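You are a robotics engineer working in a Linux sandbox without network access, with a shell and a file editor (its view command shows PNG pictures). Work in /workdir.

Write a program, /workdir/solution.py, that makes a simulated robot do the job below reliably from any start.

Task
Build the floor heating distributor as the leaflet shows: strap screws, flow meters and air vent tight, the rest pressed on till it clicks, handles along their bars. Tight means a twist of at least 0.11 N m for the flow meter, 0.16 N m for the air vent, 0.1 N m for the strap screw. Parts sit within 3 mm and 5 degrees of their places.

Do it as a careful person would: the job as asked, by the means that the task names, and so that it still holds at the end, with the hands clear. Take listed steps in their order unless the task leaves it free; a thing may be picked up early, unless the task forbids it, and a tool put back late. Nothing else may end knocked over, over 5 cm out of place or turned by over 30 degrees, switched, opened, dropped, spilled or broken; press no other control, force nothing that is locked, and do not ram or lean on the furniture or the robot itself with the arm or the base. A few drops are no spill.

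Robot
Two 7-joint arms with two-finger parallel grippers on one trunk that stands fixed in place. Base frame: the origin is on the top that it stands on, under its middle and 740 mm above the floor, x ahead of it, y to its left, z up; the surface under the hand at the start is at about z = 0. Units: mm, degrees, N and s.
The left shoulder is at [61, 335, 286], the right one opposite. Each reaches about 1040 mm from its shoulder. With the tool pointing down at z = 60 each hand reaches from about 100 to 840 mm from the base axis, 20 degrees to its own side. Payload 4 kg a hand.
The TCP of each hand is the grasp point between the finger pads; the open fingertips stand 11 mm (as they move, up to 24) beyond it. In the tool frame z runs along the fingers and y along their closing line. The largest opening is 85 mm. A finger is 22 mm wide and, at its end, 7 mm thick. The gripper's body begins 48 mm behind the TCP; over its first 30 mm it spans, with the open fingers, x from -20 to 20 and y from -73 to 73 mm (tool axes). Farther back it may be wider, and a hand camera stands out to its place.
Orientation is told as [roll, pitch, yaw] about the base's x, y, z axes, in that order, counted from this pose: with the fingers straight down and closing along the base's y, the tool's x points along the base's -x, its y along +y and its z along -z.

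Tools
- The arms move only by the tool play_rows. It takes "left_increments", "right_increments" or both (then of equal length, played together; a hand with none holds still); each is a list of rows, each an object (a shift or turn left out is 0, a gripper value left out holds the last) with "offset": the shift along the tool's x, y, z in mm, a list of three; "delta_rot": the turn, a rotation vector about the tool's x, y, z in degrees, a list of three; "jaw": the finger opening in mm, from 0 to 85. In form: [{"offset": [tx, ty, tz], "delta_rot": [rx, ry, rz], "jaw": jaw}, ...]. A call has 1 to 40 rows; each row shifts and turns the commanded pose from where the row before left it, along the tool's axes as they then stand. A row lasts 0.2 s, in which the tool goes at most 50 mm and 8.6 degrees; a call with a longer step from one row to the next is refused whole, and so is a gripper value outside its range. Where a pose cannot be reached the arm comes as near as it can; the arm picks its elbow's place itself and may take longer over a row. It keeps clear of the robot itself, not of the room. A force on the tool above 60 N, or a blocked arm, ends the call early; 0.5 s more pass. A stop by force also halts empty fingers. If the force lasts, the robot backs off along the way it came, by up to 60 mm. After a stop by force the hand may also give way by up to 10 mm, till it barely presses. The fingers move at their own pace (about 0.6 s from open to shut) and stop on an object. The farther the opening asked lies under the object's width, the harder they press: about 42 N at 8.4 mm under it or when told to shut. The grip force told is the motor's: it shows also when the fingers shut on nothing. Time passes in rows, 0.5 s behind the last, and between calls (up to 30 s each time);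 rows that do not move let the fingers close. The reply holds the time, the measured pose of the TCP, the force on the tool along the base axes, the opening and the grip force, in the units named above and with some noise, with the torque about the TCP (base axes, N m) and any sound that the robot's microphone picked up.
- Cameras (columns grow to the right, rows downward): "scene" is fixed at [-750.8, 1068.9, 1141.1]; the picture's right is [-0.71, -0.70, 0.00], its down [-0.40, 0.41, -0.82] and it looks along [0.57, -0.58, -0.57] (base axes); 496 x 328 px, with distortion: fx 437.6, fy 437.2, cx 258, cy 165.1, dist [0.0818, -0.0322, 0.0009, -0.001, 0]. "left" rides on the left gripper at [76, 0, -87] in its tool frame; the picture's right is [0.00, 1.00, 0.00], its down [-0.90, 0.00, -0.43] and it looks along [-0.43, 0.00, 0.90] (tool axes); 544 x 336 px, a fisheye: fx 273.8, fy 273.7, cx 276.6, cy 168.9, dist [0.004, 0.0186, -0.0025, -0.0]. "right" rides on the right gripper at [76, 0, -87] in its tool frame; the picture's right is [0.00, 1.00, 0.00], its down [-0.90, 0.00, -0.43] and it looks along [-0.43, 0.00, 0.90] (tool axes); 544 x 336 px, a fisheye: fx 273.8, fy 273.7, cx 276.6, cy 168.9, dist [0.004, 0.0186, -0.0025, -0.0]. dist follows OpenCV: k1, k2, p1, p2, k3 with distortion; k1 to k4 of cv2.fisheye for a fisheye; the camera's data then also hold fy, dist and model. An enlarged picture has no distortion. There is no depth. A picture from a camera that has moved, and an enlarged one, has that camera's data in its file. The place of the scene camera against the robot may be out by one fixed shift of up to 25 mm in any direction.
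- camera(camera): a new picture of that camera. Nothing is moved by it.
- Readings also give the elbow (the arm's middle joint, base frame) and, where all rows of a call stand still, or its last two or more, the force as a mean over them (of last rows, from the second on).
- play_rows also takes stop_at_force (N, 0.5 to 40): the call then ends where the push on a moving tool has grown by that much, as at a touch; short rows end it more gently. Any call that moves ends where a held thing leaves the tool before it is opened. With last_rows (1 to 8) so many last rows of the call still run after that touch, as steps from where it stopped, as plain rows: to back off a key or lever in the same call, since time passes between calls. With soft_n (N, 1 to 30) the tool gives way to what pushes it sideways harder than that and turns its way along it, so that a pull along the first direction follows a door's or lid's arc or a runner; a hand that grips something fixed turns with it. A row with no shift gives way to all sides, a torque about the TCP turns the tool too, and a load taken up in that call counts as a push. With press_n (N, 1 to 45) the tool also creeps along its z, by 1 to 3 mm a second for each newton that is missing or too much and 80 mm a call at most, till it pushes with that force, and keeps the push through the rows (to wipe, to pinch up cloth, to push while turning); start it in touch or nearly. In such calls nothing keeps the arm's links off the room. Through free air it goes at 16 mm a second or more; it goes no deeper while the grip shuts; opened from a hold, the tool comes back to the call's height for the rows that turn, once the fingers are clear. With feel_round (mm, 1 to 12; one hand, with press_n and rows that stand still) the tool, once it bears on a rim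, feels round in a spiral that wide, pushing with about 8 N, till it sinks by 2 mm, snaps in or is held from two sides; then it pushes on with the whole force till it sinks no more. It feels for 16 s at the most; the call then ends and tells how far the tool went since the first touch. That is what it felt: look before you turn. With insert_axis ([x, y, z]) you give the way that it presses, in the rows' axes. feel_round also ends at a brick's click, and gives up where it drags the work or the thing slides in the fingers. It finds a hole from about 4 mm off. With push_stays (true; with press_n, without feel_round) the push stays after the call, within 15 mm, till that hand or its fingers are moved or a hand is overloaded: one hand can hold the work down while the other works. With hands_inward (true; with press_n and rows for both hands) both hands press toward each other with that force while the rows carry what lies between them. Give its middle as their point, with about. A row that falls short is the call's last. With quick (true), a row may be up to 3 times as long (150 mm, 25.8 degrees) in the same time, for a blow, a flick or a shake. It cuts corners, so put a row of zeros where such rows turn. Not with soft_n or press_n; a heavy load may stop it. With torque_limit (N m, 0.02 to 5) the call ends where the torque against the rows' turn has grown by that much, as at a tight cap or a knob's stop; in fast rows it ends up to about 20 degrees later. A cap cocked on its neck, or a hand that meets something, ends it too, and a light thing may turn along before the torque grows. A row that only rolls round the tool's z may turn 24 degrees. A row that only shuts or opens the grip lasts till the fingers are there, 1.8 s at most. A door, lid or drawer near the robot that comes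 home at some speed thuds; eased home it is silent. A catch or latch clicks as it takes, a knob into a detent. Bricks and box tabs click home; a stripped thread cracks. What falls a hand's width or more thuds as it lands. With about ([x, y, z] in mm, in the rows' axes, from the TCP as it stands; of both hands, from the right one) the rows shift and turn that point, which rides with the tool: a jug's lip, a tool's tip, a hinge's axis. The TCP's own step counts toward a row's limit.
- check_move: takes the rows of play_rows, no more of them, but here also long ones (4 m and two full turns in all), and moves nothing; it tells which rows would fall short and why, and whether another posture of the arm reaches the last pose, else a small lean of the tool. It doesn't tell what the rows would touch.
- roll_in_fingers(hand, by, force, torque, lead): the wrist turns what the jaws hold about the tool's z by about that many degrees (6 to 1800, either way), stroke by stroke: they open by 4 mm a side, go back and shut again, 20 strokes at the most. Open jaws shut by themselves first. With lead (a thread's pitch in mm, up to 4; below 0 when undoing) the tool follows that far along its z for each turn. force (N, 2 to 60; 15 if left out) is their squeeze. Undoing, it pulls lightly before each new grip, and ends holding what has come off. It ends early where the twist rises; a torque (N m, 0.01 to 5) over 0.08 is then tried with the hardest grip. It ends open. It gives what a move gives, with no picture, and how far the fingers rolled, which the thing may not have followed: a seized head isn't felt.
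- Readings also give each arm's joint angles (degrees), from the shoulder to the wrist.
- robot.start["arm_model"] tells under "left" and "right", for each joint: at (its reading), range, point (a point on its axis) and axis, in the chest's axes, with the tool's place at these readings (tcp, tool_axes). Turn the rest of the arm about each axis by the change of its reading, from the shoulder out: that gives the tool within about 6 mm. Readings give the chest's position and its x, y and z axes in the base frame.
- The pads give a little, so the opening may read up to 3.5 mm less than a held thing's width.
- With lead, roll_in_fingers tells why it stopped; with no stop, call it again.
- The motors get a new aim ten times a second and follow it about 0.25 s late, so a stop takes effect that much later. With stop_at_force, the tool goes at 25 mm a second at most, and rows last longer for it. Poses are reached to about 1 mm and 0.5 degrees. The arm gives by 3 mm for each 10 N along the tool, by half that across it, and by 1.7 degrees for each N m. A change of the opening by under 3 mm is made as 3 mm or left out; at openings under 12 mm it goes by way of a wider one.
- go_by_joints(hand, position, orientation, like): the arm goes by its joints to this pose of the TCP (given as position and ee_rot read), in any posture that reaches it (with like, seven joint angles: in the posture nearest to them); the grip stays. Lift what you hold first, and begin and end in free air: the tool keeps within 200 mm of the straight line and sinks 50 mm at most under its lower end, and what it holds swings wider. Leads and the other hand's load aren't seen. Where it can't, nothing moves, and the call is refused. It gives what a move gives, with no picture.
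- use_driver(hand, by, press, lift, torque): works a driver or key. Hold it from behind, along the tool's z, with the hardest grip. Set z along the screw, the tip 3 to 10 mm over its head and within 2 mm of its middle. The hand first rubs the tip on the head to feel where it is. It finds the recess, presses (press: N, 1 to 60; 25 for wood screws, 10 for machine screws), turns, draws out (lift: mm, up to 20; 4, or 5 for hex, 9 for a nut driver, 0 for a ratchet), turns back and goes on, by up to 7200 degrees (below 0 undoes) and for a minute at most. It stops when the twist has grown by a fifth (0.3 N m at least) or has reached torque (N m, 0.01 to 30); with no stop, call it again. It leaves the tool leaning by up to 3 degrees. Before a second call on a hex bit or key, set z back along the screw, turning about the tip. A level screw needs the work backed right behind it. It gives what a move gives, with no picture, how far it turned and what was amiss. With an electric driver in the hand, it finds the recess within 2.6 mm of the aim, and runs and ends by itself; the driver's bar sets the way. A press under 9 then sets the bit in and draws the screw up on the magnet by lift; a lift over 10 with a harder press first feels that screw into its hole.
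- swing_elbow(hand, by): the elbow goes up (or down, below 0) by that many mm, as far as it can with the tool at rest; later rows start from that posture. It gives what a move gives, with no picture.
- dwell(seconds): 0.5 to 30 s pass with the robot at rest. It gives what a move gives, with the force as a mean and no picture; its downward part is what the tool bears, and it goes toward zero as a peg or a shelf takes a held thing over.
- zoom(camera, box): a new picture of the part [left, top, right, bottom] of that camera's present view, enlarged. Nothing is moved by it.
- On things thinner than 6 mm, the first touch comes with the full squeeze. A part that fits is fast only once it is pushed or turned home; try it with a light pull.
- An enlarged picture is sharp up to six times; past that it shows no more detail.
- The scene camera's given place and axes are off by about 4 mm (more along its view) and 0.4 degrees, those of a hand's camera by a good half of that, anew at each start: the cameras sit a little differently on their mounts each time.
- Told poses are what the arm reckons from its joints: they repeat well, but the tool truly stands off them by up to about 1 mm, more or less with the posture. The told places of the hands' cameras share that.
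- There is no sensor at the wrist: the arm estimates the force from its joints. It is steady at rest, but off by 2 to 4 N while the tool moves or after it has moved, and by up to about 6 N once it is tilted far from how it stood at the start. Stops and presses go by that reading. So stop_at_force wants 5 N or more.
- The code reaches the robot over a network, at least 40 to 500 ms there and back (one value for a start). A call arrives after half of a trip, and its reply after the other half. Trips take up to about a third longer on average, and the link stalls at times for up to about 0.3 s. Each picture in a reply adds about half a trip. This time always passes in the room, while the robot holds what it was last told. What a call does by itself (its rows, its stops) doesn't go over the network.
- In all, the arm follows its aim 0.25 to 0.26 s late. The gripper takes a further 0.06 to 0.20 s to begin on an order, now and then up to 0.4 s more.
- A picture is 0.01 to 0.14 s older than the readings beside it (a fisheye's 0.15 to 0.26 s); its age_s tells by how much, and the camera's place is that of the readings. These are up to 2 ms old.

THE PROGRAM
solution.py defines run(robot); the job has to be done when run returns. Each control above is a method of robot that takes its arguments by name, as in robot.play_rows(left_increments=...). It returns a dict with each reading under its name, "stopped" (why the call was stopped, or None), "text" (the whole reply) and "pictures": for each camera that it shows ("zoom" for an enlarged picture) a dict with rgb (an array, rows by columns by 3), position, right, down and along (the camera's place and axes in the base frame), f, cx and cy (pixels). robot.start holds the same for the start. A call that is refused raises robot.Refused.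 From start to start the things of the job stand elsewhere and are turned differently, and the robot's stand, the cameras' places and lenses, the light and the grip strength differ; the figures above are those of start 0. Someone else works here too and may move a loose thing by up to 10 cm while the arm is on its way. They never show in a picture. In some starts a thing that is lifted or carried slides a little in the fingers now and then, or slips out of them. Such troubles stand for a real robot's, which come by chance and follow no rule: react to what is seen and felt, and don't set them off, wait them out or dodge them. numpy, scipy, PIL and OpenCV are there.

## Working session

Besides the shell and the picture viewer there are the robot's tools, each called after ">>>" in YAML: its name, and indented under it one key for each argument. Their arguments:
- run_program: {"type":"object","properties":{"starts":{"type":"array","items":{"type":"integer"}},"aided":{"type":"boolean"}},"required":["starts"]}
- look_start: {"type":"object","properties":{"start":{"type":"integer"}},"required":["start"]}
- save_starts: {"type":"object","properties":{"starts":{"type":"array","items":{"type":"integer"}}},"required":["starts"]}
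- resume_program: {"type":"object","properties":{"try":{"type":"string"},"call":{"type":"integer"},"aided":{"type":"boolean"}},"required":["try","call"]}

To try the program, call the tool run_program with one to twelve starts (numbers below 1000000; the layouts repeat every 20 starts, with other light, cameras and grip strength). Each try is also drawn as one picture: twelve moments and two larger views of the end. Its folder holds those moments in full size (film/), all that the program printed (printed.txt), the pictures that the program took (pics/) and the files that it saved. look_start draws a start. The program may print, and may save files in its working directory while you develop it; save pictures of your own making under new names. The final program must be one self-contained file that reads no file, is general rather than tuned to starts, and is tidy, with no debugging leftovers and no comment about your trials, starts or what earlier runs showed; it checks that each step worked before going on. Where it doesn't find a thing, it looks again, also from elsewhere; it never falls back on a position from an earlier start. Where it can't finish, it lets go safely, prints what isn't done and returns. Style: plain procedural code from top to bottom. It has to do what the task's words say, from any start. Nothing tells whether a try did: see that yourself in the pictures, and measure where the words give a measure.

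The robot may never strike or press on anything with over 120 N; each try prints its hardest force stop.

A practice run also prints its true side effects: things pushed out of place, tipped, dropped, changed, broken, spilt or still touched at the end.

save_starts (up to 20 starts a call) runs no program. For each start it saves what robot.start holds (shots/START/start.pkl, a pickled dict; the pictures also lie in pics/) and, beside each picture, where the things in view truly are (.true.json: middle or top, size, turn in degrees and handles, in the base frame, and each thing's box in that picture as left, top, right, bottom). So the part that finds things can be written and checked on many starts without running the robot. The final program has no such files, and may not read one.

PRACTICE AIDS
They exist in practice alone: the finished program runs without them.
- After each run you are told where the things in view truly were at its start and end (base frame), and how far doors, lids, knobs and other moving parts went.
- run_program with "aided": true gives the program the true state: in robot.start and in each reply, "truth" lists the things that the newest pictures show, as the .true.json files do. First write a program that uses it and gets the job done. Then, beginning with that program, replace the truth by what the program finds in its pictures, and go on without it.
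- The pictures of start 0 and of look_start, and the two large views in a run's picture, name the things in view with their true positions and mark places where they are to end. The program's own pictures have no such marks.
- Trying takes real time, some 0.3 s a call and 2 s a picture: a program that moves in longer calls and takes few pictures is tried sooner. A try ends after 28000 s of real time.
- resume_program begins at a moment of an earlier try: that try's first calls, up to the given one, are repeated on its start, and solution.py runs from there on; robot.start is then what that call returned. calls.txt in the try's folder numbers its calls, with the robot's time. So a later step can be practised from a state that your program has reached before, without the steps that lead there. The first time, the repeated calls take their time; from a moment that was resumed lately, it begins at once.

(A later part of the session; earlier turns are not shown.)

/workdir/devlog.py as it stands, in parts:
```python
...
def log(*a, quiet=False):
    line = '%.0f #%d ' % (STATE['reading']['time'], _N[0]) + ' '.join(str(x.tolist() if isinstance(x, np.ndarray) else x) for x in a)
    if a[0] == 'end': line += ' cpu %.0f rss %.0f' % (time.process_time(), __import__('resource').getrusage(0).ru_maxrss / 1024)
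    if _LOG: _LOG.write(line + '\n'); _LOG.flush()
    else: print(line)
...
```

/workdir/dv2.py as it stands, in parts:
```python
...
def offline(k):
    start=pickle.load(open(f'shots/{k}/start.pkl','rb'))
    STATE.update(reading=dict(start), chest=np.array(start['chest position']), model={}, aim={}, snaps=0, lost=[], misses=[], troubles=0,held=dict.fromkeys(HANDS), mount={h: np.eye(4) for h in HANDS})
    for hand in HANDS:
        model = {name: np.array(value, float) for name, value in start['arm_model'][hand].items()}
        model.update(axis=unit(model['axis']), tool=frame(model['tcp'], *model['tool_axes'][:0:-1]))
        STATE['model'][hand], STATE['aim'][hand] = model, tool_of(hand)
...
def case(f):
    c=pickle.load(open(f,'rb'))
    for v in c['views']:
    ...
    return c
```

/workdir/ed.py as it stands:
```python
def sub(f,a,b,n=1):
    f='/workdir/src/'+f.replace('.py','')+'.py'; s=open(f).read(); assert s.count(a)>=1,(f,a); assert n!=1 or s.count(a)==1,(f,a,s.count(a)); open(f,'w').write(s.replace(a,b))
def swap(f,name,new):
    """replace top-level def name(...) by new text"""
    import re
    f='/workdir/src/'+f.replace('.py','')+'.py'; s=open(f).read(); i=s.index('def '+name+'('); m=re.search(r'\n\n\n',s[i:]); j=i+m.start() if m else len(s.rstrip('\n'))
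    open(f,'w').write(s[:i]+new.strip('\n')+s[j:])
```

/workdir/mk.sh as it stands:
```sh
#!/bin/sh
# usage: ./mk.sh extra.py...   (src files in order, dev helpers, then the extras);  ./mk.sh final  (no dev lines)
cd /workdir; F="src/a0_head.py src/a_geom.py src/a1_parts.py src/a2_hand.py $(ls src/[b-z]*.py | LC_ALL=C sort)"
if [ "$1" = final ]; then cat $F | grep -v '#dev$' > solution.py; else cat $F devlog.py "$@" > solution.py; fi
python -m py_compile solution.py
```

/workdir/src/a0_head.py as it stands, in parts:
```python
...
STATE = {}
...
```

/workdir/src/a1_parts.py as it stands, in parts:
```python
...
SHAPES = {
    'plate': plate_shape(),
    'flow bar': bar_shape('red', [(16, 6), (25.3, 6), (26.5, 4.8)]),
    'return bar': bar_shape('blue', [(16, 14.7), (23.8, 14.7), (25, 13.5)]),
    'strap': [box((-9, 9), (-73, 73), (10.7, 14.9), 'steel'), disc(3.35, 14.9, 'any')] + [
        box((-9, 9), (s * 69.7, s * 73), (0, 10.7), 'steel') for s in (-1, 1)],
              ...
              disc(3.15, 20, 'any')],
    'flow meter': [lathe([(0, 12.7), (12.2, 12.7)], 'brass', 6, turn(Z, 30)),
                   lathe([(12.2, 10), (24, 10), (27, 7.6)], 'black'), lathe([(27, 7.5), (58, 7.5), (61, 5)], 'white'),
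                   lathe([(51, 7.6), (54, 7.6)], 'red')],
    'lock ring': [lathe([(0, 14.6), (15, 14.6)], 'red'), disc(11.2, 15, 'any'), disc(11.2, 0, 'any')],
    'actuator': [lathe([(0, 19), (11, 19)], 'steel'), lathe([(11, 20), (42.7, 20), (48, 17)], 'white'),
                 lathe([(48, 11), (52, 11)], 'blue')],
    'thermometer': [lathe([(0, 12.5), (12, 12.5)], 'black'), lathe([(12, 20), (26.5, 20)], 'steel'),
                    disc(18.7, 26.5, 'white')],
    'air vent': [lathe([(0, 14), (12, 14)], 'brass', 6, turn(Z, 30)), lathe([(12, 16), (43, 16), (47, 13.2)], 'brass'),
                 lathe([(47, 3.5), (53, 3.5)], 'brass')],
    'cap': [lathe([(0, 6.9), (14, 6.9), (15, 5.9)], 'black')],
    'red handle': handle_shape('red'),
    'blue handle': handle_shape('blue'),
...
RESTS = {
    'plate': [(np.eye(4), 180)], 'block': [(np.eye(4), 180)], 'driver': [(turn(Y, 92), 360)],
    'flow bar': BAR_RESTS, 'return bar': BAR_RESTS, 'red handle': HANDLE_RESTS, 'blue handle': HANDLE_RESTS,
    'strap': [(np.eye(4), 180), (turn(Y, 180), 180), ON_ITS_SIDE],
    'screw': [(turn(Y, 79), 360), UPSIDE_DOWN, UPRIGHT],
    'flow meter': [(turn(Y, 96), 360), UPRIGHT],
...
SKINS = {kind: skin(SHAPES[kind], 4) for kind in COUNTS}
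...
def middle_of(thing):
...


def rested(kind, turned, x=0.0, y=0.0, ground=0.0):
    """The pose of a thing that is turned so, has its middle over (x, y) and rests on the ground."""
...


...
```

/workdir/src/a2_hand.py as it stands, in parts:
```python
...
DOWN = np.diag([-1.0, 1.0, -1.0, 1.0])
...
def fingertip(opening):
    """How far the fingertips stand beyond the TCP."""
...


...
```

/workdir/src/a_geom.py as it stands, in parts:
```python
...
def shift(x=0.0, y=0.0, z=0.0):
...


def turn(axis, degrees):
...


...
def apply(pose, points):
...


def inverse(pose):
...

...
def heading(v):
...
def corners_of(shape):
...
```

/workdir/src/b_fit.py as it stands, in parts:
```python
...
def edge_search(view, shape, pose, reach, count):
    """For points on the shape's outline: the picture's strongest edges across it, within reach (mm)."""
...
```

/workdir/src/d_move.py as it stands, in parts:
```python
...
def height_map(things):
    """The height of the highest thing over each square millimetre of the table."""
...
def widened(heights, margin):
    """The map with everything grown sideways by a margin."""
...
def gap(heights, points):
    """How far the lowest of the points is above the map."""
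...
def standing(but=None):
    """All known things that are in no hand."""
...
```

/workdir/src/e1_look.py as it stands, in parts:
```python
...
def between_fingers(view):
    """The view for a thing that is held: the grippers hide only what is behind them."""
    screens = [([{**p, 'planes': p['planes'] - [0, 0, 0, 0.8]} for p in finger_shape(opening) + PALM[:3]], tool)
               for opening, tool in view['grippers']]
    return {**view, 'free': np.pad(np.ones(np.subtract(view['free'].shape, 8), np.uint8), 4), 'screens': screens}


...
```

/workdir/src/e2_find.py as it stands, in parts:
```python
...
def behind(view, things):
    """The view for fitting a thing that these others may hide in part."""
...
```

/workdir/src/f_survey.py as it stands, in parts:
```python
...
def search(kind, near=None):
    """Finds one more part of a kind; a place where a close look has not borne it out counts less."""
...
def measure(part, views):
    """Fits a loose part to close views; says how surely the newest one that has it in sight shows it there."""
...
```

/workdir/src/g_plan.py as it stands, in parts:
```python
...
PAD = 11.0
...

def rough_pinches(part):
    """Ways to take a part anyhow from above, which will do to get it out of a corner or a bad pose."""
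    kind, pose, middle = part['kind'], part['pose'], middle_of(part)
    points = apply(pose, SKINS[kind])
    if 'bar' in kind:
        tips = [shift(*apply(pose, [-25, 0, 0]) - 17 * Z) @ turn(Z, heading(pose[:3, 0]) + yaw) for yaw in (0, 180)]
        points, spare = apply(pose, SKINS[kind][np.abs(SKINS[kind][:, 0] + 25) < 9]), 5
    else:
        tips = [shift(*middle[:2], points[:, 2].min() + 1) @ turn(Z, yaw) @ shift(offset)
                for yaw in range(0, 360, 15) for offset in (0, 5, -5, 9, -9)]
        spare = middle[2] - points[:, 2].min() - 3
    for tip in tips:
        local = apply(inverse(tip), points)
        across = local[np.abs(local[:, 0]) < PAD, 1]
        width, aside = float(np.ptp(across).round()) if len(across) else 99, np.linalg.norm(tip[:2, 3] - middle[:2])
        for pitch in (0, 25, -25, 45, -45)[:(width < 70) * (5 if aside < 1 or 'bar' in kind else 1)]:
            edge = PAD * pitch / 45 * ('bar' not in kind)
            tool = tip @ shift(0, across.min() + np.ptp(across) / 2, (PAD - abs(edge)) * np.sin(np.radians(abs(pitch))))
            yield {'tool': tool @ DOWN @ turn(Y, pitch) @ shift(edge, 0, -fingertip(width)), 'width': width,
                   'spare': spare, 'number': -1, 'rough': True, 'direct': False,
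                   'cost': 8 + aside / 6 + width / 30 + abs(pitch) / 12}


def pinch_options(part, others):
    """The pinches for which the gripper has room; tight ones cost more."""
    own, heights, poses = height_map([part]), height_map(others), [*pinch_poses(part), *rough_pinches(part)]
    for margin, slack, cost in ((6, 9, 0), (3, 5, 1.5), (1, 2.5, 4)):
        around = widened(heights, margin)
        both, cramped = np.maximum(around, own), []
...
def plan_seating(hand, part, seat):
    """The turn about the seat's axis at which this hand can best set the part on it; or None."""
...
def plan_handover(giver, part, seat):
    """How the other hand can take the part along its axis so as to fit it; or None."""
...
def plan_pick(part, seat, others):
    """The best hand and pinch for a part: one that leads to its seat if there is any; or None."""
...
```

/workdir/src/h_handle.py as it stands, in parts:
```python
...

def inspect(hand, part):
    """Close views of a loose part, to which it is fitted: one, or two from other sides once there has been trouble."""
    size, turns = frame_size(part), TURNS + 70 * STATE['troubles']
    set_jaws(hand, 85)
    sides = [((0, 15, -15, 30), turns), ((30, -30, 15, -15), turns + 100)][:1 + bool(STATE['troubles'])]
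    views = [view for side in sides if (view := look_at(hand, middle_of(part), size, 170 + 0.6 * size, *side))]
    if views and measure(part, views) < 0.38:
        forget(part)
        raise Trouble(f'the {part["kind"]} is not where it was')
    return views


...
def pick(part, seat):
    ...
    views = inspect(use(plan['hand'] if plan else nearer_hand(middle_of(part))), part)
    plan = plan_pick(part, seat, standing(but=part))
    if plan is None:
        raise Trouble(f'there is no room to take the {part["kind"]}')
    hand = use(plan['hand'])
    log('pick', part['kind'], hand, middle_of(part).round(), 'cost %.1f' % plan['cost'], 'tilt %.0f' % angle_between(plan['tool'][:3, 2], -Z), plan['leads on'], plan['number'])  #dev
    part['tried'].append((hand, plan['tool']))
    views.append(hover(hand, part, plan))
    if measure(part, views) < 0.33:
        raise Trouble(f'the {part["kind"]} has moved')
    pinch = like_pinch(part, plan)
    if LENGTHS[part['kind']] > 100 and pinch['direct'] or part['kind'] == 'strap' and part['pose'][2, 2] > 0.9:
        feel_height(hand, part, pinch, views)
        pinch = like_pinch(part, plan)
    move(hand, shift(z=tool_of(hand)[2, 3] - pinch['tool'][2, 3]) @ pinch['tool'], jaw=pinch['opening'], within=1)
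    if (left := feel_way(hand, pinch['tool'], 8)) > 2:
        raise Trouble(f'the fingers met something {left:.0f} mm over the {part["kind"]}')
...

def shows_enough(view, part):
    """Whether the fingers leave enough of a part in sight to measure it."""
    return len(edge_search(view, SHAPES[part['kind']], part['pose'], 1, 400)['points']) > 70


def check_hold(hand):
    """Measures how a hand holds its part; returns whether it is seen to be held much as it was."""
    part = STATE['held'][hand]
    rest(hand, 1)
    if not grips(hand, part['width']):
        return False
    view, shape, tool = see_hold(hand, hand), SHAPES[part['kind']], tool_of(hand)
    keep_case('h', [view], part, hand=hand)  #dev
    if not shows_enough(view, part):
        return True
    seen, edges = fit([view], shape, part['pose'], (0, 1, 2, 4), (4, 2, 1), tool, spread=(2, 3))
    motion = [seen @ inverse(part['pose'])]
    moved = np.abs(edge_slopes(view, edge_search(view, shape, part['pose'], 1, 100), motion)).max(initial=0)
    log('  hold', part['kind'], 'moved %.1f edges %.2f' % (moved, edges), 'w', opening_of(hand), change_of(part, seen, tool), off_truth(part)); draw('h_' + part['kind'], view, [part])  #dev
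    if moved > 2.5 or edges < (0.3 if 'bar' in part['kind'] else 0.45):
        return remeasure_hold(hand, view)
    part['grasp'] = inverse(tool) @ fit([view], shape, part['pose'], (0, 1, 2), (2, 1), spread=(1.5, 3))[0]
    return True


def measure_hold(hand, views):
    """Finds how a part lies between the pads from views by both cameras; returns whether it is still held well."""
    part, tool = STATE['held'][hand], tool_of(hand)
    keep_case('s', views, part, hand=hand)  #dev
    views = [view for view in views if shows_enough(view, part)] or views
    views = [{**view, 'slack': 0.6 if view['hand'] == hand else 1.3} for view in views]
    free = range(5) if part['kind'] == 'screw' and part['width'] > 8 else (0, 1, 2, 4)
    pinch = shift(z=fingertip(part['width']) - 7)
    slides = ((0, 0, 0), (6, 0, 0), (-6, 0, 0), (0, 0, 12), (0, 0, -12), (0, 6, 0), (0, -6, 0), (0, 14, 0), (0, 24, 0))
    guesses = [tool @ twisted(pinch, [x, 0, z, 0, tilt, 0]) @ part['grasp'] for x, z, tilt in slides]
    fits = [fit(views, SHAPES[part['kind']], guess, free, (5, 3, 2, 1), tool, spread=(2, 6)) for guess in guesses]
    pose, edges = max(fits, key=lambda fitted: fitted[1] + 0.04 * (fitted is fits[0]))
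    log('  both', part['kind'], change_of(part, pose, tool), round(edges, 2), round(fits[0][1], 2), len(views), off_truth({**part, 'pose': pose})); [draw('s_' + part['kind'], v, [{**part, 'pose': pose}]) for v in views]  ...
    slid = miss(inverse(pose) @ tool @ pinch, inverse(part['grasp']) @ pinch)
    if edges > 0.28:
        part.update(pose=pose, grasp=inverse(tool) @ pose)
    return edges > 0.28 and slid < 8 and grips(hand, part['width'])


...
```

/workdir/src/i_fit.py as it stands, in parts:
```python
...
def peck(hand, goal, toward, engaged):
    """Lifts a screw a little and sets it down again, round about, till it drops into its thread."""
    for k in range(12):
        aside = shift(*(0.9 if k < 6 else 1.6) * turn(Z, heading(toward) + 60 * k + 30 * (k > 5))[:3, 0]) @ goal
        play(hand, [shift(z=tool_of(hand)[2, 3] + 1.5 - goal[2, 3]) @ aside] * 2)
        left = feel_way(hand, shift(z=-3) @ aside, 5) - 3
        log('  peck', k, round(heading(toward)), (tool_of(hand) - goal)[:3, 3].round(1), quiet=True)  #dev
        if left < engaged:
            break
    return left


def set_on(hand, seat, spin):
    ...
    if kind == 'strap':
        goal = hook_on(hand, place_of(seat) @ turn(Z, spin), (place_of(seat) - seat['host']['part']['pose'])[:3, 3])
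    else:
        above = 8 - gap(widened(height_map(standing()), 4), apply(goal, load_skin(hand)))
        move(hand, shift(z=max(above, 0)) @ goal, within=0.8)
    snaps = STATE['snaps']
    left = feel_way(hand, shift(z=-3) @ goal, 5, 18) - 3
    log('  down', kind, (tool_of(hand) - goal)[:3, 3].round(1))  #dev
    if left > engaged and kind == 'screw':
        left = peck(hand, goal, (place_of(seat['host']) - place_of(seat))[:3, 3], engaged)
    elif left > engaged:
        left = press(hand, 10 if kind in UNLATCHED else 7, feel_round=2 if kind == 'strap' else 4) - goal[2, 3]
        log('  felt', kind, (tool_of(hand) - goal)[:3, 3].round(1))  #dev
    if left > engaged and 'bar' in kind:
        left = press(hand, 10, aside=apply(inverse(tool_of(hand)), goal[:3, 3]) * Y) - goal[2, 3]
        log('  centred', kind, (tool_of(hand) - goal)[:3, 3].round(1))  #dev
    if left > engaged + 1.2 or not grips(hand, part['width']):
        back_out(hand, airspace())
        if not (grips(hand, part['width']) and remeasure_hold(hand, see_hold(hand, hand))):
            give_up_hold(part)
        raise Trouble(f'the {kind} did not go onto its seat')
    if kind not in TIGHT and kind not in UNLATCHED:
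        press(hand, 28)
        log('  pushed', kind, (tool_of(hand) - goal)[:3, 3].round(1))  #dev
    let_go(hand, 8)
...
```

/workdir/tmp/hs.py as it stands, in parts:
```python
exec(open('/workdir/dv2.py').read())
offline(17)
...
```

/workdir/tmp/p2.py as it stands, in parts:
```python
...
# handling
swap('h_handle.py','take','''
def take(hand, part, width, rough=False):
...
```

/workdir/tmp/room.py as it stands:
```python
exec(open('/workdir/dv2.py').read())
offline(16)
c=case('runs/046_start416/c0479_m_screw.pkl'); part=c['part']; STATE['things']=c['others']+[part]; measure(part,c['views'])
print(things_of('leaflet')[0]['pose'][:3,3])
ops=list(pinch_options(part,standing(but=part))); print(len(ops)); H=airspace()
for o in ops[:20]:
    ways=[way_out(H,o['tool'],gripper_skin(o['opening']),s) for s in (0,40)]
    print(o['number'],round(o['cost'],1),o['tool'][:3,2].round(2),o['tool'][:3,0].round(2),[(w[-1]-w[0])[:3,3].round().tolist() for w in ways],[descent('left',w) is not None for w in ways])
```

```bash
cd /workdir; for k in "strap" "flow bar" "return bar"; do echo "== $k"; grep -H "  measure $k" runs/0{39,40,45,46}_*/log.txt | sed 's/runs.//; s/.log.txt//' | python -c "
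import sys,re
L=[]
for l in sys.stdin:
    m=re.search(r'\] ([\d.]+) ([\d.]+)(.*)',l); L.append((float(m[1]),l.split(':')[0],l.split()[1],m[2],m[3][:40]))
L.sort(); print(len(L), [x[0] for x in L[::max(len(L)//20,1)]])
for x in L:
    if x[0]<0.66 and '414' not in x[1]: print(x)
"; done
```

```text
== strap
184 [0.08, 0.39, 0.82, 0.85, 0.86, 0.87, 0.88, 0.89, 0.9, 0.91, 0.91, 0.92, 0.92, 0.93, 0.94, 0.95, 0.95, 0.96, 0.96, 0.96, 0.96]
(0.08, '040_start403', '#286', '0.02', ' ')
(0.08, '040_start408', '#281', '0.02', ' ')
(0.09, '040_start419', '#400', '0.03', ' ')
(0.13, '040_start404', '#320', '0.02', ' ')
(0.22, '040_start403', '#278', '0.43', ' ')
(0.23, '040_start408', '#272', '0.49', ' ')
(0.32, '040_start404', '#308', '0.5', ' ')
== flow bar
66 [0.53, 0.55, 0.55, 0.58, 0.58, 0.58, 0.59, 0.6, 0.6, 0.61, 0.68, 0.71, 0.72, 0.73, 0.73, 0.73, 0.74, 0.74, 0.75, 0.75, 0.75, 0.76]
(0.53, '039_start17', '#236', '0.5', ' ERR [0, 2, -1] tilt 0/0')
(0.53, '046_start407', '#195', '0.46', ' ERR [0, 2, -1] tilt 0/0')
(0.55, '040_start415', '#241', '0.44', ' ERR [0, 1, -1] tilt 0/0')
(0.55, '040_start417', '#236', '0.52', ' ERR [0, 0, -1] tilt 0/0')
(0.55, '040_start419', '#217', '0.54', ' ERR [0, 2, -1] tilt 0/0')
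(0.55, '046_start413', '#190', '0.53', ' ERR [1, 1, -1] tilt 0/0')
(0.55, '046_start416', '#252', '0.5', ' ERR [-1, 2, -1] tilt 0/0')
(0.57, '039_start13', '#190', '0.56', ' ERR [-1, 0, -1] tilt 0/0')
(0.58, '039_start11', '#239', '0.53', ' ERR [0, 0, -1] tilt 0/0')
(0.58, '039_start15', '#242', '0.5', ' ERR [0, 1, -1] tilt 0/0')
(0.58, '039_start18', '#241', '0.54', ' ERR [-1, 1, -1] tilt 0/0')
(0.58, '040_start401', '#265', '0.56', ' ERR [0, 0, -1] tilt 0/0')
(0.58, '040_start402', '#235', '0.66', ' ERR [0, 1, 0] tilt 90/90')
(0.58, '040_start409', '#244', '0.55', ' ERR [-1, 1, -1] tilt 0/0')
(0.58, '046_start403', '#194', '0.5', ' ERR [-1, 1, -1] tilt 0/0')
(0.58, '046_start411', '#239', '0.54', ' ERR [0, 0, -1] tilt 0/0')
(0.58, '046_start505', '#238', '0.57', ' ERR [0, 1, -1] tilt 0/0')
(0.58, '046_start557', '#234', '0.53', ' ERR [-1, 1, -1] tilt 0/0')
(0.59, '039_start14', '#241', '0.57', ' ERR [1, -1, -1] tilt 0/0')
(0.59, '040_start403', '#194', '0.55', ' ERR [-1, 0, -1] tilt 0/0')
(0.59, '046_start418', '#233', '0.56', ' ERR [0, 1, -1] tilt 0/0')
(0.6, '039_start12', '#195', '0.57', ' ERR [-1, 1, -1] tilt 0/0')
(0.6, '039_start16', '#235', '0.55', ' ERR [0, 0, -1] tilt 0/0')
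(0.6, '039_start7', '#194', '0.54', ' ERR [1, 1, -1] tilt 0/0')
(0.6, '046_start400', '#192', '0.5', ' ERR [-1, 0, 0] tilt 0/0')
(0.6, '046_start412', '#238', '0.59', ' ERR [-1, 1, -1] tilt 0/0')
(0.61, '040_start410', '#266', '0.57', ' ERR [-1, 0, -1] tilt 0/0')
(0.64, '040_start405', '#239', '0.58', ' ERR [-1, 0, -1] tilt 0/0')
== return bar
95 [0.49, 0.51, 0.53, 0.55, 0.56, 0.57, 0.58, 0.58, 0.59, 0.6, 0.61, 0.62, 0.62, 0.63, 0.65, 0.66, 0.67, 0.68, 0.69, 0.71, 0.73, 0.75, 0.77, 0.79]
(0.49, '040_start400', '#349', '0.38', ' ERR [1, 1, 6] tilt 0/0')
(0.5, '040_start400', '#242', '0.44', ' ERR [-2, -2, 6] tilt 0/0')
(0.5, '040_start400', '#285', '0.45', ' ERR [-2, -3, 6] tilt 0/0')
(0.51, '040_start400', '#251', '0.39', ' ERR [1, -1, 6] tilt 0/0')
(0.51, '040_start400', '#328', '0.46', ' ERR [-2, -2, 6] tilt 0/0')
(0.52, '040_start400', '#294', '0.46', ' ERR [4, -2, 8] tilt 3/0')
(0.53, '040_start400', '#336', '0.47', ' ERR [1, 0, 6] tilt 0/0')
(0.53, '040_start400', '#382', '0.47', ' ERR [-2, -2, 6] tilt 0/0')
(0.53, '040_start400', '#424', '0.42', ' ERR [-2, -2, 6] tilt 0/0')
(0.54, '040_start400', '#361', '0.44', ' ERR [-2, 2, 6] tilt 0/0')
(0.54, '040_start400', '#372', '0.41', ' ERR [-4, 0, 6] tilt 0/0')
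(0.54, '040_start400', '#390', '0.47', ' ERR [1, -1, 6] tilt 0/0')
(0.55, '040_start400', '#318', '0.43', ' ERR [-5, 0, 6] tilt 0/0')
(0.55, '040_start400', '#432', '0.47', ' ERR [1, -1, 6] tilt 0/0')
(0.56, '040_start400', '#414', '0.46', ' ERR [-4, 0, 6] tilt 0/0')
(0.56, '040_start405', '#197', '0.52', ' ERR [-1, 0, -1] tilt 0/0')
(0.56, '046_start416', '#195', '0.52', ' ERR [1, 1, -1] tilt 0/0')
(0.57, '040_start400', '#441', '0.44', ' ERR [1, 0, 6] tilt 0/0')
(0.57, '040_start403', '#238', '0.52', ' ERR [-1, 0, -1] tilt 0/0')
(0.57, '040_start415', '#199', '0.53', ' ERR [0, 0, -1] tilt 0/0')
(0.57, '046_start403', '#234', '0.52', ' ERR [-1, -1, -1] tilt 0/0')
(0.57, '046_start407', '#271', '0.54', ' ERR [1, 0, 0] tilt 90/90')
(0.57, '046_start557', '#194', '0.52', ' ERR [0, 1, -1] tilt 0/0')
(0.58, '039_start15', '#200', '0.59', ' ERR [0, 0, -1] tilt 0/0')
(0.58, '039_start16', '#194', '0.57', ' ERR [0, 0, -1] tilt 0/0')
(0.58, '040_start400', '#303', '0.51', ' ERR [1, 1, -2] tilt 3/0')
(0.58, '040_start400', '#345', '0.41', ' ERR [1, 1, 6] tilt 0/0')
(0.58, '040_start400', '#357', '0.48', ' ERR [-2, 2, 6] tilt 0/0')
(0.58, '040_start404', '#263', '0.56', ' ERR [-1, 0, -1] tilt 0/0')
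(0.58, '046_start505', '#196', '0.58', ' ERR [-1, 0, -1] tilt 0/0')
(0.59, '040_start400', '#268', '0.48', ' ERR [-3, 2, 6] tilt 0/0')
(0.59, '040_start400', '#275', '0.46', ' ERR [-4, -1, 6] tilt 0/0')
(0.59, '040_start401', '#201', '0.62', ' ERR [1, 1, 0] tilt 90/90')
(0.59, '040_start410', '#216', '0.62', ' ERR [1, 0, -1] tilt 0/0')
(0.6, '039_start12', '#239', '0.63', ' ERR [1, -1, -1] tilt 0/0')
(0.6, '039_start17', '#194', '0.6', ' ERR [-1, 0, -1] tilt 0/0')
(0.6, '040_start400', '#311', '0.49', ' ERR [-2, 2, 6] tilt 0/0')
(0.6, '046_start406', '#199', '0.59', ' ERR [0, -1, -1] tilt 0/0')
(0.6, '046_start412', '#196', '0.6', ' ERR [0, 0, -1] tilt 0/0')
(0.61, '040_start400', '#260', '0.53', ' ERR [0, 1, 1] tilt 2/0')
(0.61, '040_start402', '#194', '0.58', ' ERR [-1, 1, -1] tilt 0/0')
(0.61, '040_start409', '#196', '0.65', ' ERR [-2, 1, 2] tilt 1/0')
(0.61, '040_start419', '#259', '0.65', ' ERR [0, 0, -1] tilt 0/0')
(0.62, '039_start11', '#195', '0.64', ' ERR [0, 0, -1] tilt 0/0')
(0.62, '039_start6', '#196', '0.66', ' ERR [0, 0, 2] tilt 1/0')
(0.62, '040_start400', '#399', '0.45', ' ERR [1, 1, 6] tilt 0/0')
(0.62, '040_start400', '#407', '0.55', ' ERR [-1, 1, 3] tilt 3/0')
(0.62, '040_start417', '#195', '0.73', ' ERR [0, 0, 2] tilt 1/0')
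(0.62, '046_start411', '#197', '0.6', ' ERR [1, -1, -1] tilt 0/0')
(0.63, '039_start14', '#196', '0.7', ' ERR [0, -1, 1] tilt 0/0')
(0.63, '040_start408', '#232', '0.6', ' ERR [-1, 1, -1] tilt 0/0')
(0.63, '046_start416', '#191', '0.54', ' ERR [1, 2, -1] tilt 0/0')
(0.63, '046_start418', '#191', '0.58', ' ERR [0, 0, -1] tilt 0/0')
(0.64, '046_start557', '#190', '0.56', ' ERR [0, 1, -1] tilt 0/0')
(0.65, '040_start403', '#234', '0.54', ' ERR [0, 0, -1] tilt 0/0')
(0.65, '040_start415', '#195', '0.58', ' ERR [1, 0, -1] tilt 0/0')
(0.65, '046_start400', '#228', '0.62', ' ERR [-1, 0, -1] tilt 0/0')
```

```bash
cd /workdir; cat > tmp/e.py <<'EOF'
from ed import *
sub('h_handle','''def shows_enough(view, part):
    """Whether the fingers leave enough of a part in sight to measure it."""
    return len(edge_search(view, SHAPES[part['kind']], part['pose'], 1, 400)['points']) > 70''',
'''def points_in_sight(view, part):
    """How much of a part's outline the fingers leave in sight."""
    return len(edge_search(view, SHAPES[part['kind']], part['pose'], 1, 400)['points'])''')
sub('h_handle','    if not shows_enough(view, part):','    if points_in_sight(view, part) < 70:')
sub('h_handle','if shows_enough(view, part)] or views','if points_in_sight(view, part) > 25] or views')
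sub('e1_look','''"""The view for a thing that is held: the grippers hide only what is behind them."""''','''"""The view for a thing that is held: the grippers and what stands about hide only what is behind them."""''')
sub('e1_look',"""    return {**view, 'free': np.pad(np.ones(np.subtract(view['free'].shape, 8), np.uint8), 4), 'screens': screens}""",
"""    return {**view, 'free': np.pad(np.ones(np.subtract(view['free'].shape, 8), np.uint8), 4),
            'screens': screens + behind(view, standing())['screens']}""")
sub('h_handle','''def inspect(hand, part):''','''def is_there(part, views, least):
    """Whether a part is seen where it was; a strap that has slid along itself still fits in part, so must fit better."""
    return measure(part, views) > max(least, 0.65 * part['score'] * (part['kind'] == 'strap'))


def inspect(hand, part):''')
sub('h_handle','if views and measure(part, views) < 0.38:','if views and not is_there(part, views, 0.38):')
sub('h_handle','if measure(part, views) < 0.33:','if not is_there(part, views, 0.33):')
sub('i_fit','''    for k in range(12):
        aside = shift(*(0.9 if k < 6 else 1.6) * turn(Z, heading(toward) + 60 * k + 30 * (k > 5))[:3, 0]) @ goal
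''','''    for radius, yaw in [(0.9, yaw) for yaw in range(0, 360, 60)] + [(1.6, 30), (1.6, -30)]:
        aside = shift(*radius * turn(Z, heading(toward) + yaw)[:3, 0]) @ goal
''')
sub('i_fit',"log('  peck', k, round","log('  peck', radius, yaw, round")
sub('i_fit','''    if left > engaged and kind == 'screw':
''','''    if engaged < left < 9 and kind == 'screw':
''')
sub('i_fit','''    elif left > engaged:
''','''    if left > engaged and kind != 'screw':
''')
sub('i_fit',"if left > engaged + 1.2 or not grips","if left > engaged + 1.2 * (kind != 'screw') or not grips")
swap('g_plan','rough_pinches','''
def rough_pinches(part):
    """Ways to take a part anyhow from above, which will do to get it out of a corner or a bad pose."""
    kind, pose, middle = part['kind'], part['pose'], middle_of(part)
    points, bar = apply(pose, SKINS[kind]), 'bar' in kind
    if bar:
        tips = [(shift(*apply(pose, [-25, 0, 0]) - 17 * Z) @ turn(Z, heading(pose[:3, 0]) + yaw), 0) for yaw in (0, 180)]
        points, spare = apply(pose, SKINS[kind][np.abs(SKINS[kind][:, 0] + 25) < 9]), 5
    else:
        tips = [(shift(*middle[:2], points[:, 2].min() + 1) @ turn(Z, yaw) @ shift(aside), aside)
                for yaw in range(0, 360, 15) for aside in (0, 5, -5, 9, -9)]
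        spare = middle[2] - points[:, 2].min() - 3
    for (tip, aside), pitch in itertools.product(tips, (0, 25, -25, 45, -45)):
        local = apply(inverse(tip), points)
        across = local[np.abs(local[:, 0]) < PAD, 1]
        width = float(np.ptp(across).round()) if len(across) else 99
        if width >= 70 or pitch * aside < 0:
            continue
        edge = 0 if bar else PAD * pitch / 45
        tool = tip @ shift(0, across.min() + np.ptp(across) / 2, (PAD - abs(edge)) * np.sin(np.radians(abs(pitch))))
        tool = tool @ DOWN @ turn(Y, pitch) @ shift(edge)
        x, y, z = apply(inverse(tool), points).T
        pinched = y[(np.abs(x) < PAD - 1) & (z < -1)]
        if not pitch * aside or len(pinched) and np.ptp(pinched) > width - 1.5:
            yield {'tool': tool @ shift(z=-fingertip(width)), 'width': width, 'spare': 0.5 if pitch * aside else spare,
                   'number': -1, 'rough': True, 'direct': False,
                   'cost': 8 + 3 * bar + abs(aside) / 6 + width / 30 + abs(pitch) / 12}
''')
EOF
PYTHONPATH=/workdir:$PYTHONPATH python tmp/e.py; python tmp/room.py 2>&1 | tail -30; cat tmp/mock2.py | head -60
```

```text
  flat 0.64 propped 0.66 [ 0.1 -0.2 -0.5] 0.7
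  measure screw [640.4 287.1   4.6] 0.58 0.64 
[524.43227131  60.01357492   0.        ]
6
-1 15.2 [-0.18 -0.68 -0.71] [-0.18 -0.68  0.71] [[22.0, 12.0, 47.0], [22.0, 12.0, 87.0]] [True, True]
-1 13.5 [-0.11 -0.41 -0.91] [ 0.23  0.88 -0.42] [[22.0, 12.0, 47.0], [22.0, 12.0, 87.0]] [True, True]
-1 15.2 [-0.18 -0.68 -0.71] [ 0.18  0.68 -0.71] [[22.0, 12.0, 47.0], [22.0, 12.0, 87.0]] [True, True]
-1 17.6 [-0.35 -0.61 -0.71] [-0.35 -0.61  0.71] [[12.0, 22.0, 47.0], [12.0, 22.0, 87.0]] [False, False]
-1 16.0 [-0.21 -0.37 -0.91] [ 0.45  0.78 -0.42] [[22.0, 12.0, 47.0], [22.0, 12.0, 87.0]] [True, True]
-1 17.6 [-0.35 -0.61 -0.71] [ 0.35  0.61 -0.71] [[12.0, 22.0, 47.0], [12.0, 22.0, 87.0]] [False, False]
src=open('/workdir/tmp/mock.py').read().split('for K in map')[0]
exec(src)
import io,contextlib
K=17
for kind in sys.argv[1:]:
  for n in range(len(RESTS[kind])):
    for trial in range(3):
        EV=[];PICK=[]; rng=np.random.default_rng(trial+10*n); parked_balls.cache_clear(); R=Fake(K); wake(R); plate=survey(); seats=leaflet_seats(plate)
        STATE['things']=[t for t in STATE['things'] if t['kind'] not in COUNTS]
        for seat in seats:
            if seat['kind']==kind: break
            seat['part']={'kind':seat['kind'],'pose':place_of(seat),'seat':seat}; STATE['things'].append(seat['part'])
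        spot=[(170,60),(430,480),(330,-300)][trial]
        part={'kind':kind,'pose':rested(kind,turn(Z,rng.uniform(0,360))@RESTS[kind][n][0],*spot)}; STATE['things'].append(part)
        out=io.StringIO(); res='ok'; t0=R.t
        _adv=advance; cnt=[0]
        try:
            with contextlib.redirect_stdout(out):
                STATE['troubles']=0
                for i in range(14):
                    try: advance(seat)
                    except Trouble as t: EV.append(str(t)); recover()
                    if seat.get('done'): break
                else: res='FAIL'
        except Trouble as t: res='FAIL '+str(t)
        print(kind,n,trial,res,round(R.t-t0),' '.join(PICK),'|','; '.join(EV)[:150],flush=True)
```

```bash
cd /workdir; grep -n "leaflet" src/a1_parts.py; cat > tmp/room2.py <<'EOF'
exec(open('/workdir/dv2.py').read())
offline(16)
c=case('runs/046_start416/c0479_m_screw.pkl'); base=[t for t in c['others'] if t['kind'] in ('plate','leaflet','cradle')]
L=[t for t in base if t['kind']=='leaflet'][0]
print([(p['corners'].min(0).round(),p['corners'].max(0).round()) for p in SHAPES['leaflet']])
src=open('src/g_plan.py').read()
variants={'new':src,'opp':src.replace('pitch * aside < 0','pitch * aside > 0'),'old':src.replace('pitch * aside < 0','pitch * aside != 0')}
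rng=np.random.default_rng(0); cases=[]
C=corners_of(SHAPES['leaflet']); lo,hi=C.min(0),C.max(0)
while len(cases)<60:
    kind=rng.choice(['screw','cap','flow meter','lock ring','actuator','red handle','thermometer','air vent'])
    spot=apply(L['pose'],rng.uniform(lo-45,hi+45)*[1,1,0])
    part={'kind':kind,'pose':rested(kind,turn(Z,rng.uniform(0,360))@RESTS[kind][0][0],*spot[:2])}
    H=height_map(base); P=apply(part['pose'],SKINS[kind])*[1,1,0]
    if gap(widened(H,5),P)<0 or gap(widened(H,25),P)==0: continue
    cases.append(part)
for name,s in variants.items():
    exec(s); t=time.time(); res=[]
    for part in cases:
        STATE['things']=base+[part]; res.append(plan_pick(part,None,base) is not None)
    print(name,sum(res),len(res),round((time.time()-t)/len(res),2),[(p['kind'],apply(inverse(L['pose']),middle_of(p))[:2].round().tolist()) for p,r in zip(cases,res) if not r] if name=='new' else '')
EOF
python tmp/room2.py
```

```text
62:    'leaflet': [piece([(x, y, z) for x, z in ((0, 0), (151, 266), (160, 266), (160, 0)) for y in (-210, 210)], 'steel')],
[(array([   0., -210.,    0.]), array([160., 210., 266.]))]
new 46 60 0.37 [(np.str_('lock ring'), [194.0, -0.0]), (np.str_('actuator'), [200.0, 36.0]), (np.str_('red handle'), [200.0, 175.0]), (np.str_('air vent'), [195.0, 110.0]), (np.str_('thermometer'), [187.0, -14.0]), (np.str_('thermometer'), [201.0, -36.0]), (np.str_('lock ring'), [200.0, -41.0]), (np.str_('air vent'), [197.0, 74.0]), (np.str_('thermometer'), [198.0, 85.0]), (np.str_('air vent'), [200.0, 131.0]), (np.str_('cap'), [188.0, -91.0]), (np.str_('thermometer'), [187.0, -88.0]), (np.str_('flow meter'), [197.0, 190.0]), (np.str_('actuator'), [204.0, -39.0])]
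opp 46 60 0.33 
old 46 60 0.25 
```

```bash
cd /workdir; sed -i 's/if gap(widened(H,5),P)<0 or gap(widened(H,25),P)==0: continue/if gap(widened(H,3),P)<0 or gap(widened(H,18),P)==0 or apply(inverse(L["pose"]),spot)[0]>150: continue/; s/len(cases)<60/len(cases)<150/' tmp/room2.py; python tmp/room2.py
```

```text
[(array([   0., -210.,    0.]), array([160., 210., 266.]))]
new 150 150 0.29 []
opp 148 150 0.26 
old 148 150 0.2 
```

```bash
cd /workdir; nproc; cat tmp/mock.py | head -90
```

```text
2
exec(open('/workdir/dv2.py').read())
import traceback
class Fake:
    class Refused(Exception): pass
    def __init__(s,k):
        s.start=pickle.load(open(f'shots/{k}/start.pkl','rb')); s.t=0; s.n=0; s.w={h:85. for h in HANDS}; s.block={h:0 for h in HANDS}
        s.q={h:np.array(s.start[h+'_joint angles'],float) for h in HANDS}; s.cmd={}; s.low=99
    def reply(s,text=''):
        s.n+=1; r={'stopped':None,'text':text,'time':s.t}
        for h in HANDS:
            p=arm_pose(h,s.q[h])[0]
            r.update({h+'_position':p[:3,3].tolist(),h+'_ee_rot':Rotation.from_matrix((p@DOWN)[:3,:3]).as_euler('xyz',degrees=True).tolist(),h+'_joint angles':s.q[h].tolist(),h+'_grip_width':s.w[h],h+'_ft_force':[0,0,0]})
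        return r
    def play_rows(s,**a):
        for h in HANDS:
            for row in a.get(h+'_increments',[]):
                assert np.linalg.norm(row['offset'])<=50 and np.linalg.norm(row['delta_rot'])<=8.6,row
                s.cmd[h]=s.cmd.get(h,arm_pose(h,s.q[h])[0])@shift(*row['offset'])@turn(row['delta_rot'],1); s.t+=0.2
                q=follow(h,s.q[h],s.cmd[h],12)
                if q is None or joint_room(h,q)<0: print('   LIMIT',h,s.cmd[h][:3,3].round(),[f.name for f in traceback.extract_stack()[-7:-3]])
                else: s.q[h]=q
                if 'jaw' in row: s.w[h]=max(row['jaw'],s.block[h]); s.block[h]*=row['jaw']<=s.block[h]
        s.t+=.5; return s.reply()
    def go_by_joints(s,hand,position,orientation,like):
        g=shift(*position); g[:3,:3]=Rotation.from_euler('xyz',orientation,degrees=True).as_matrix(); g=g@DOWN
        q=follow(hand,np.array(like),g,12); s.t+=1+np.abs(q-s.q[hand]).max()/30; s.q[hand]=q; s.cmd[hand]=g; return s.reply()
    def roll_in_fingers(s,**a): s.t+=50; return s.reply('torque asked for')
def snap(hand,point,size): return {'x':1}
def between_fingers(v): return v
def measure(part,views):
    if rng.random()<NOISE and len(views)==1: part['pose']=shift(*rng.normal(0,1,2))@part['pose']
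    return .9
def check_hold(hand): held_pose(hand); return True
def measure_hold(*a): return True
def feel_height(*a): pass
def fit(views,shape,pose,*a,**k): return pose,0.9
def peck(*a): return 0
def look_at_seat(*a): pass
def log_call(*a): pass
def search(kind,near=None): raise Trouble(f'no {kind} was found')
_take,_top=take,touch_top
def take(hand,part,width,rough=False): STATE['robot'].block[hand]=width; _take(hand,part,width,rough)
def touch_top(*a): _top(*a); STATE['snaps']+=1; return 0
def log(*a,quiet=False):
    if (a[0] in('aside','trouble') and str(a[1])!='dropped') or VERB: EV.append(' '.join(map(str,a[:2] if a[0]=='aside' and not VERB else a)))
    if a[0]=='pick': PICK.append(a[2][0]+a[5][5:]+('' if a[6] else '!')+('R' if a[7]<0 else ''))
def survey():
    F=pickle.load(open(f'tmp/det_{K}.pkl','rb')); F=[{'kind':t['kind'],'pose':t['pose']} for t in F]
    for kind,pose,t in truth_of(K):
        if kind in COUNTS and not any(f['kind']==kind and np.linalg.norm(middle_of(f)-t['centre'])<20 for f in F): F.append({'kind':kind,'pose':pose})
        if 'bar' in kind:
            for f in F:
                if f['kind']==kind: f['pose']=pose
    F=[f for f in F if f['kind']!='cradle']; P=[f for f in F if f['kind']=='plate'][0]['pose']; F+=[{'kind':'cradle','pose':P@shift(35,y)} for y in (-235,235)]
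    STATE['things']=F
    for f in things_of('strap'): f['pose']=settled(f)
    return things_of('plate')[0]
_lift=lift
def lift(hand):
    part=STATE['held'][hand]
    if rng.random()<DROP and not part.get('dropped'):
        part['dropped']=True; lay=part['pose']; kind=part['kind']; move(hand,shift(z=60)@STATE['aim'][hand]); STATE['robot'].block[hand]=0; STATE['held'][hand]=None
        hm=widened(height_map(standing(but=part)),1); n=rng.integers(len(RESTS[kind]))
        for k in range(200):
            spot=middle_of(part)[:2]+rng.normal(0,25+k,2); pose=rested(kind,turn(Z,rng.uniform(0,360))@RESTS[kind][n][0],*spot); pose=settled({'kind':kind,'pose':pose})
            if on_table(spot,20) and gap(hm,apply(pose,SKINS[kind]))>-0.5: break
        part['pose']=pose; part['tried']=[]; PICK.append('<%s %d>'%(kind,n)); raise Trouble('dropped')
    _lift(hand)
DROP=float(os.environ.get('D',0))
VERB=bool(os.environ.get('V')); NOISE=float(os.environ.get('N',0))
for K in map(int,sys.argv[1:]):
    EV=[];PICK=[]; rng=np.random.default_rng(K+int(os.environ.get('S',0))); parked_balls.cache_clear(); t0=time.process_time(); R=Fake(K)
    import io,contextlib
    out=io.StringIO()
    with contextlib.redirect_stdout(out): run(R)
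    lines=[l for l in out.getvalue().splitlines() if 'trying again' not in l]
    print(K,'t',round(R.t),'calls',R.n,'cpu',round(time.process_time()-t0),'|',' '.join(PICK),'|','; '.join(lines),'\n    ',('\n' if VERB else '; ').join(EV),flush=True)
```

```bash
cd /workdir; sed -i "s/^def check_hold(hand)/def is_there(part,views,least): return measure(part,views)>least\ndef check_hold(hand)/" tmp/mock.py; (python tmp/mock.py 0 1 2 3 4 5 6 7 8 9 > tmp/m_a.txt 2>&1 &  python tmp/mock.py 10 11 12 13 14 15 16 17 18 19 > tmp/m_b.txt 2>&1; wait); cat tmp/m_a.txt tmp/m_b.txt | cut -c1-220
```

```text
0 t 1794 calls 754 cpu 31 | r0 r0 r0 l0 l0 r15! l0 r0 l0 l15 l0 l0 l0 r0 r0 r0 r0 l0 r15! l0 l0 | the distributor is built 
     aside screw
1 t 1902 calls 811 cpu 35 | l42 l0 l0 l0 l0!R r0 l0 l0! r0 l30 l0 l0 l0 l0 r0 r0 r30 l0 l0 l0 l0! r0 l0 | the distributor is built 
     aside screw; aside flow meter; aside blue handle
2 t 1904 calls 812 cpu 42 | r0 l0 r0 l0 l0 l0 l15! r0!R l0 l0 l0 r0 l0 l0 l0 r0 r0 l15! l0 l0 r30! r0 r0 | the distributor is built 
     aside flow meter; aside flow meter; aside blue handle
3 t 1757 calls 737 cpu 36 | l0 r0 r0 l0 l0 l0 l0 l0 l0 l0 l15! l0 l0! r0 l0 l0 l0 l42 l0 l0 l15! | the distributor is built 
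     aside actuator
4 t 1890 calls 816 cpu 41 | l25 r0 l0 r0 l0 l25!R l0 r30! l0 l0 l0 r0 l0 l30! l0 l0 l0 r0 l0 l0 l0 l0! r0 l0 | the distributor is built 
     aside screw; aside flow meter; aside lock ring; aside blue handle
5 t 1788 calls 755 cpu 36 | l0 r0 r0 l0 l0 l0 r0 l0 l0 r0 r0 l0 l0 r52 r0 r0! l0 r15 r0 r15! r0 | the distributor is built 
     aside thermometer
6 t 1819 calls 775 cpu 40 | r0 l15 l0! l0 l0 l0 r15! l0! l0 r0 l0 l30! l0 l0 l0 r30 l0 r0 r0 l0 l0 r0 l0 | the distributor is built 
     aside flow meter; aside flow meter; aside lock ring
7 t 1774 calls 753 cpu 42 | l0 r0 r0 l0 l0 r0 l0 r0 l0 l0 l0 l0 l0 r0 r0 r30! r0 r15 l0! r0 r0 r0 | the distributor is built 
     aside thermometer; aside cap
8 t 1848 calls 772 cpu 61 | r0 r0 r0 r0 r0 l0 r0! r0 l0 l0 l0 r15! l0 r30 r0 r0 r0! l0 r0 l0 r0 l15! | the distributor is built 
     aside flow meter; aside thermometer
9 t 1817 calls 758 cpu 35 | l0 r0 r0 r0 r0!R l0 l0 l0 l0 l0 l0 r0 l15! r0 r15 r42 r0 l0 l0 r0 r0 | the distributor is built 
     aside screw
10 t 1791 calls 753 cpu 35 | r0! r0 l0 r0 r0 l0 l0 l0 l15 l0 r0 r0 l0 l0 l15 r0 r0 r0 l0 l0! l15! | the distributor is built 
     aside strap
11 t 1783 calls 758 cpu 31 | l0 r0 r0 r0 r0 r15! r0 r0 l0 l0 l0 l15! l0 r0 r0 r0 r0 l0 r0 r30! r0 r0! | the distributor is built 
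     aside screw; aside blue handle
12 t 1845 calls 783 cpu 39 | l0 r0 r0 r0 r0 l0! l0 l0 l0 r15 l0 l0 l0 r30 r30! l0 r15 r0 l0 r0 r30! r0 r0 | the distributor is built 
     aside screw; aside actuator; aside blue handle
13 t 1785 calls 747 cpu 37 | l0 r0 r0 r0 l0 l0 l0 l0 l15 l0 l0 l30! l0 l0 l0 r0 r0 r0 l0 r15! r15! | the distributor is built 
     aside lock ring
14 t 1821 calls 769 cpu 39 | l0 r0 r0 r0 l42! r0 l0 l0 r0 l0 l0 r0 l0 l0 r0 r15 r0! l0 l42 l0 r15! l0 | the distributor is built 
     aside screw; aside thermometer
15 t 1769 calls 738 cpu 34 | r0 l0 r0! l0 l0 l0 l0 l0 l0 r0 l0 l0 r0 l0 r0 r0 l52 l0 l0! r0 l0 | the distributor is built 
     aside blue handle
16 t 1807 calls 768 cpu 40 | l0 r0 l0 l0 l0 l0! l0 r15 l30! l0 l0 l0 l0 l0 l0 r0 r30 l0 r0 l15! r0 r15! | the distributor is built 
     aside screw; aside flow meter
17 t 1788 calls 750 cpu 34 | l0 r0 l0 l0 l0 l0! r0 r0 l15 l0 l0 l15! l0 l0 r0 r0 r0 l0 l0 l0 l0 | the distributor is built 
     aside screw
18 t 1808 calls 762 cpu 35 | r0 l0 l0 r0 r0 l42! l0 r0 r0 l0 l0 r0 l0 r0 r15 r0 r0 r0 r0 r0 l30! l0 | the distributor is built 
     aside screw; aside red handle
19 t 1752 calls 738 cpu 37 | r0 l0 l45!R l0 l0 l0! l0 r0 l0 l0 l0 r0 l0 l15! l0 r0 r42 r0 r15 l0 l15! l0 | the distributor is built 
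     aside strap; aside screw
```

```bash
cd /workdir; ./mk.sh final; python -m pyflakes solution.py 2>&1 | head; awk 'length>125' solution.py | wc -l; awk 'length>120' solution.py | wc -l; awk 'length>130' solution.py | cut -c1-160; wc solution.py; cat src/a0_head.py; ./mk.sh; grep -n "def inject" -A14 devlog.py
```

```text
python3.13: No module named pyflakes
4
26
                score = scipy.fft.irfft2(sum(spectrum(colour) * scipy.fft.rfft2(cv2.warpAffine(np.float32(k), spin, k.shape), size)
            if seat and leads_on and (plan_seating(hand, held, seat) is not None if option['direct'] else plan_handover(hand, held, seat)):
  2212  14241 110507 solution.py
"""Builds the floor heating distributor of the leaflet with two arms.

The parts are found by laying their known shapes on the hand cameras' pictures. Each is picked up, handed over to
the other hand where it has to be turned upright, set on its seat, and pressed or screwed home.
"""
import functools
import itertools

import cv2
import numpy as np
import scipy.fft
from scipy.sparse.csgraph import dijkstra
from scipy.spatial import ConvexHull, cKDTree
from scipy.spatial.transform import Rotation

X, Y, Z = np.eye(3)
HANDS = ('left', 'right')
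SIDE = {'left': 1, 'right': -1}
OTHER = {'left': 'right', 'right': 'left'}
UPPER_ARM, FOREARM, WRIST = 421.0, 314.5, 309.5
STATE = {}


class Trouble(Exception):
    """A step did not work out."""
45:def inject(hand): return None
```

```bash
cd /workdir; cat > tmp/e.py <<'EOF'
from ed import *
sub('e2_find','''                score = scipy.fft.irfft2(sum(spectrum(colour) * scipy.fft.rfft2(cv2.warpAffine(np.float32(k), spin, k.shape), size)
                                             for colour, k in kernels.items()), size)
''','''                kernels = {colour: cv2.warpAffine(np.float32(k), spin, k.shape) for colour, k in kernels.items()}
                score = scipy.fft.irfft2(sum(spectrum(c) * scipy.fft.rfft2(k, size) for c, k in kernels.items()), size)
''')
sub('g_plan','''            if seat and leads_on and (plan_seating(hand, held, seat) is not None if option['direct'] else plan_handover(hand, held, seat)):
''','''            if seat and leads_on and (plan_seating if option['direct'] else plan_handover)(hand, held, seat) is not None:
''')
EOF
PYTHONPATH=/workdir:$PYTHONPATH python tmp/e.py; ./mk.sh; mkdir -p old/src_047; cp src/* old/src_047/; python tmp/mock.py 6 | cut -c1-200; df -h /workdir | tail -1
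```

```text
6 t 1819 calls 775 cpu 36 | r0 l15 l0! l0 l0 l0 r15! l0! l0 r0 l0 l30! l0 l0 l0 r30 l0 r0 r0 l0 l0 r0 l0 | the distributor is built 
     aside flow meter; aside flow meter; aside lock ring
/dev/vda        252G   17G   65G  21% /
```

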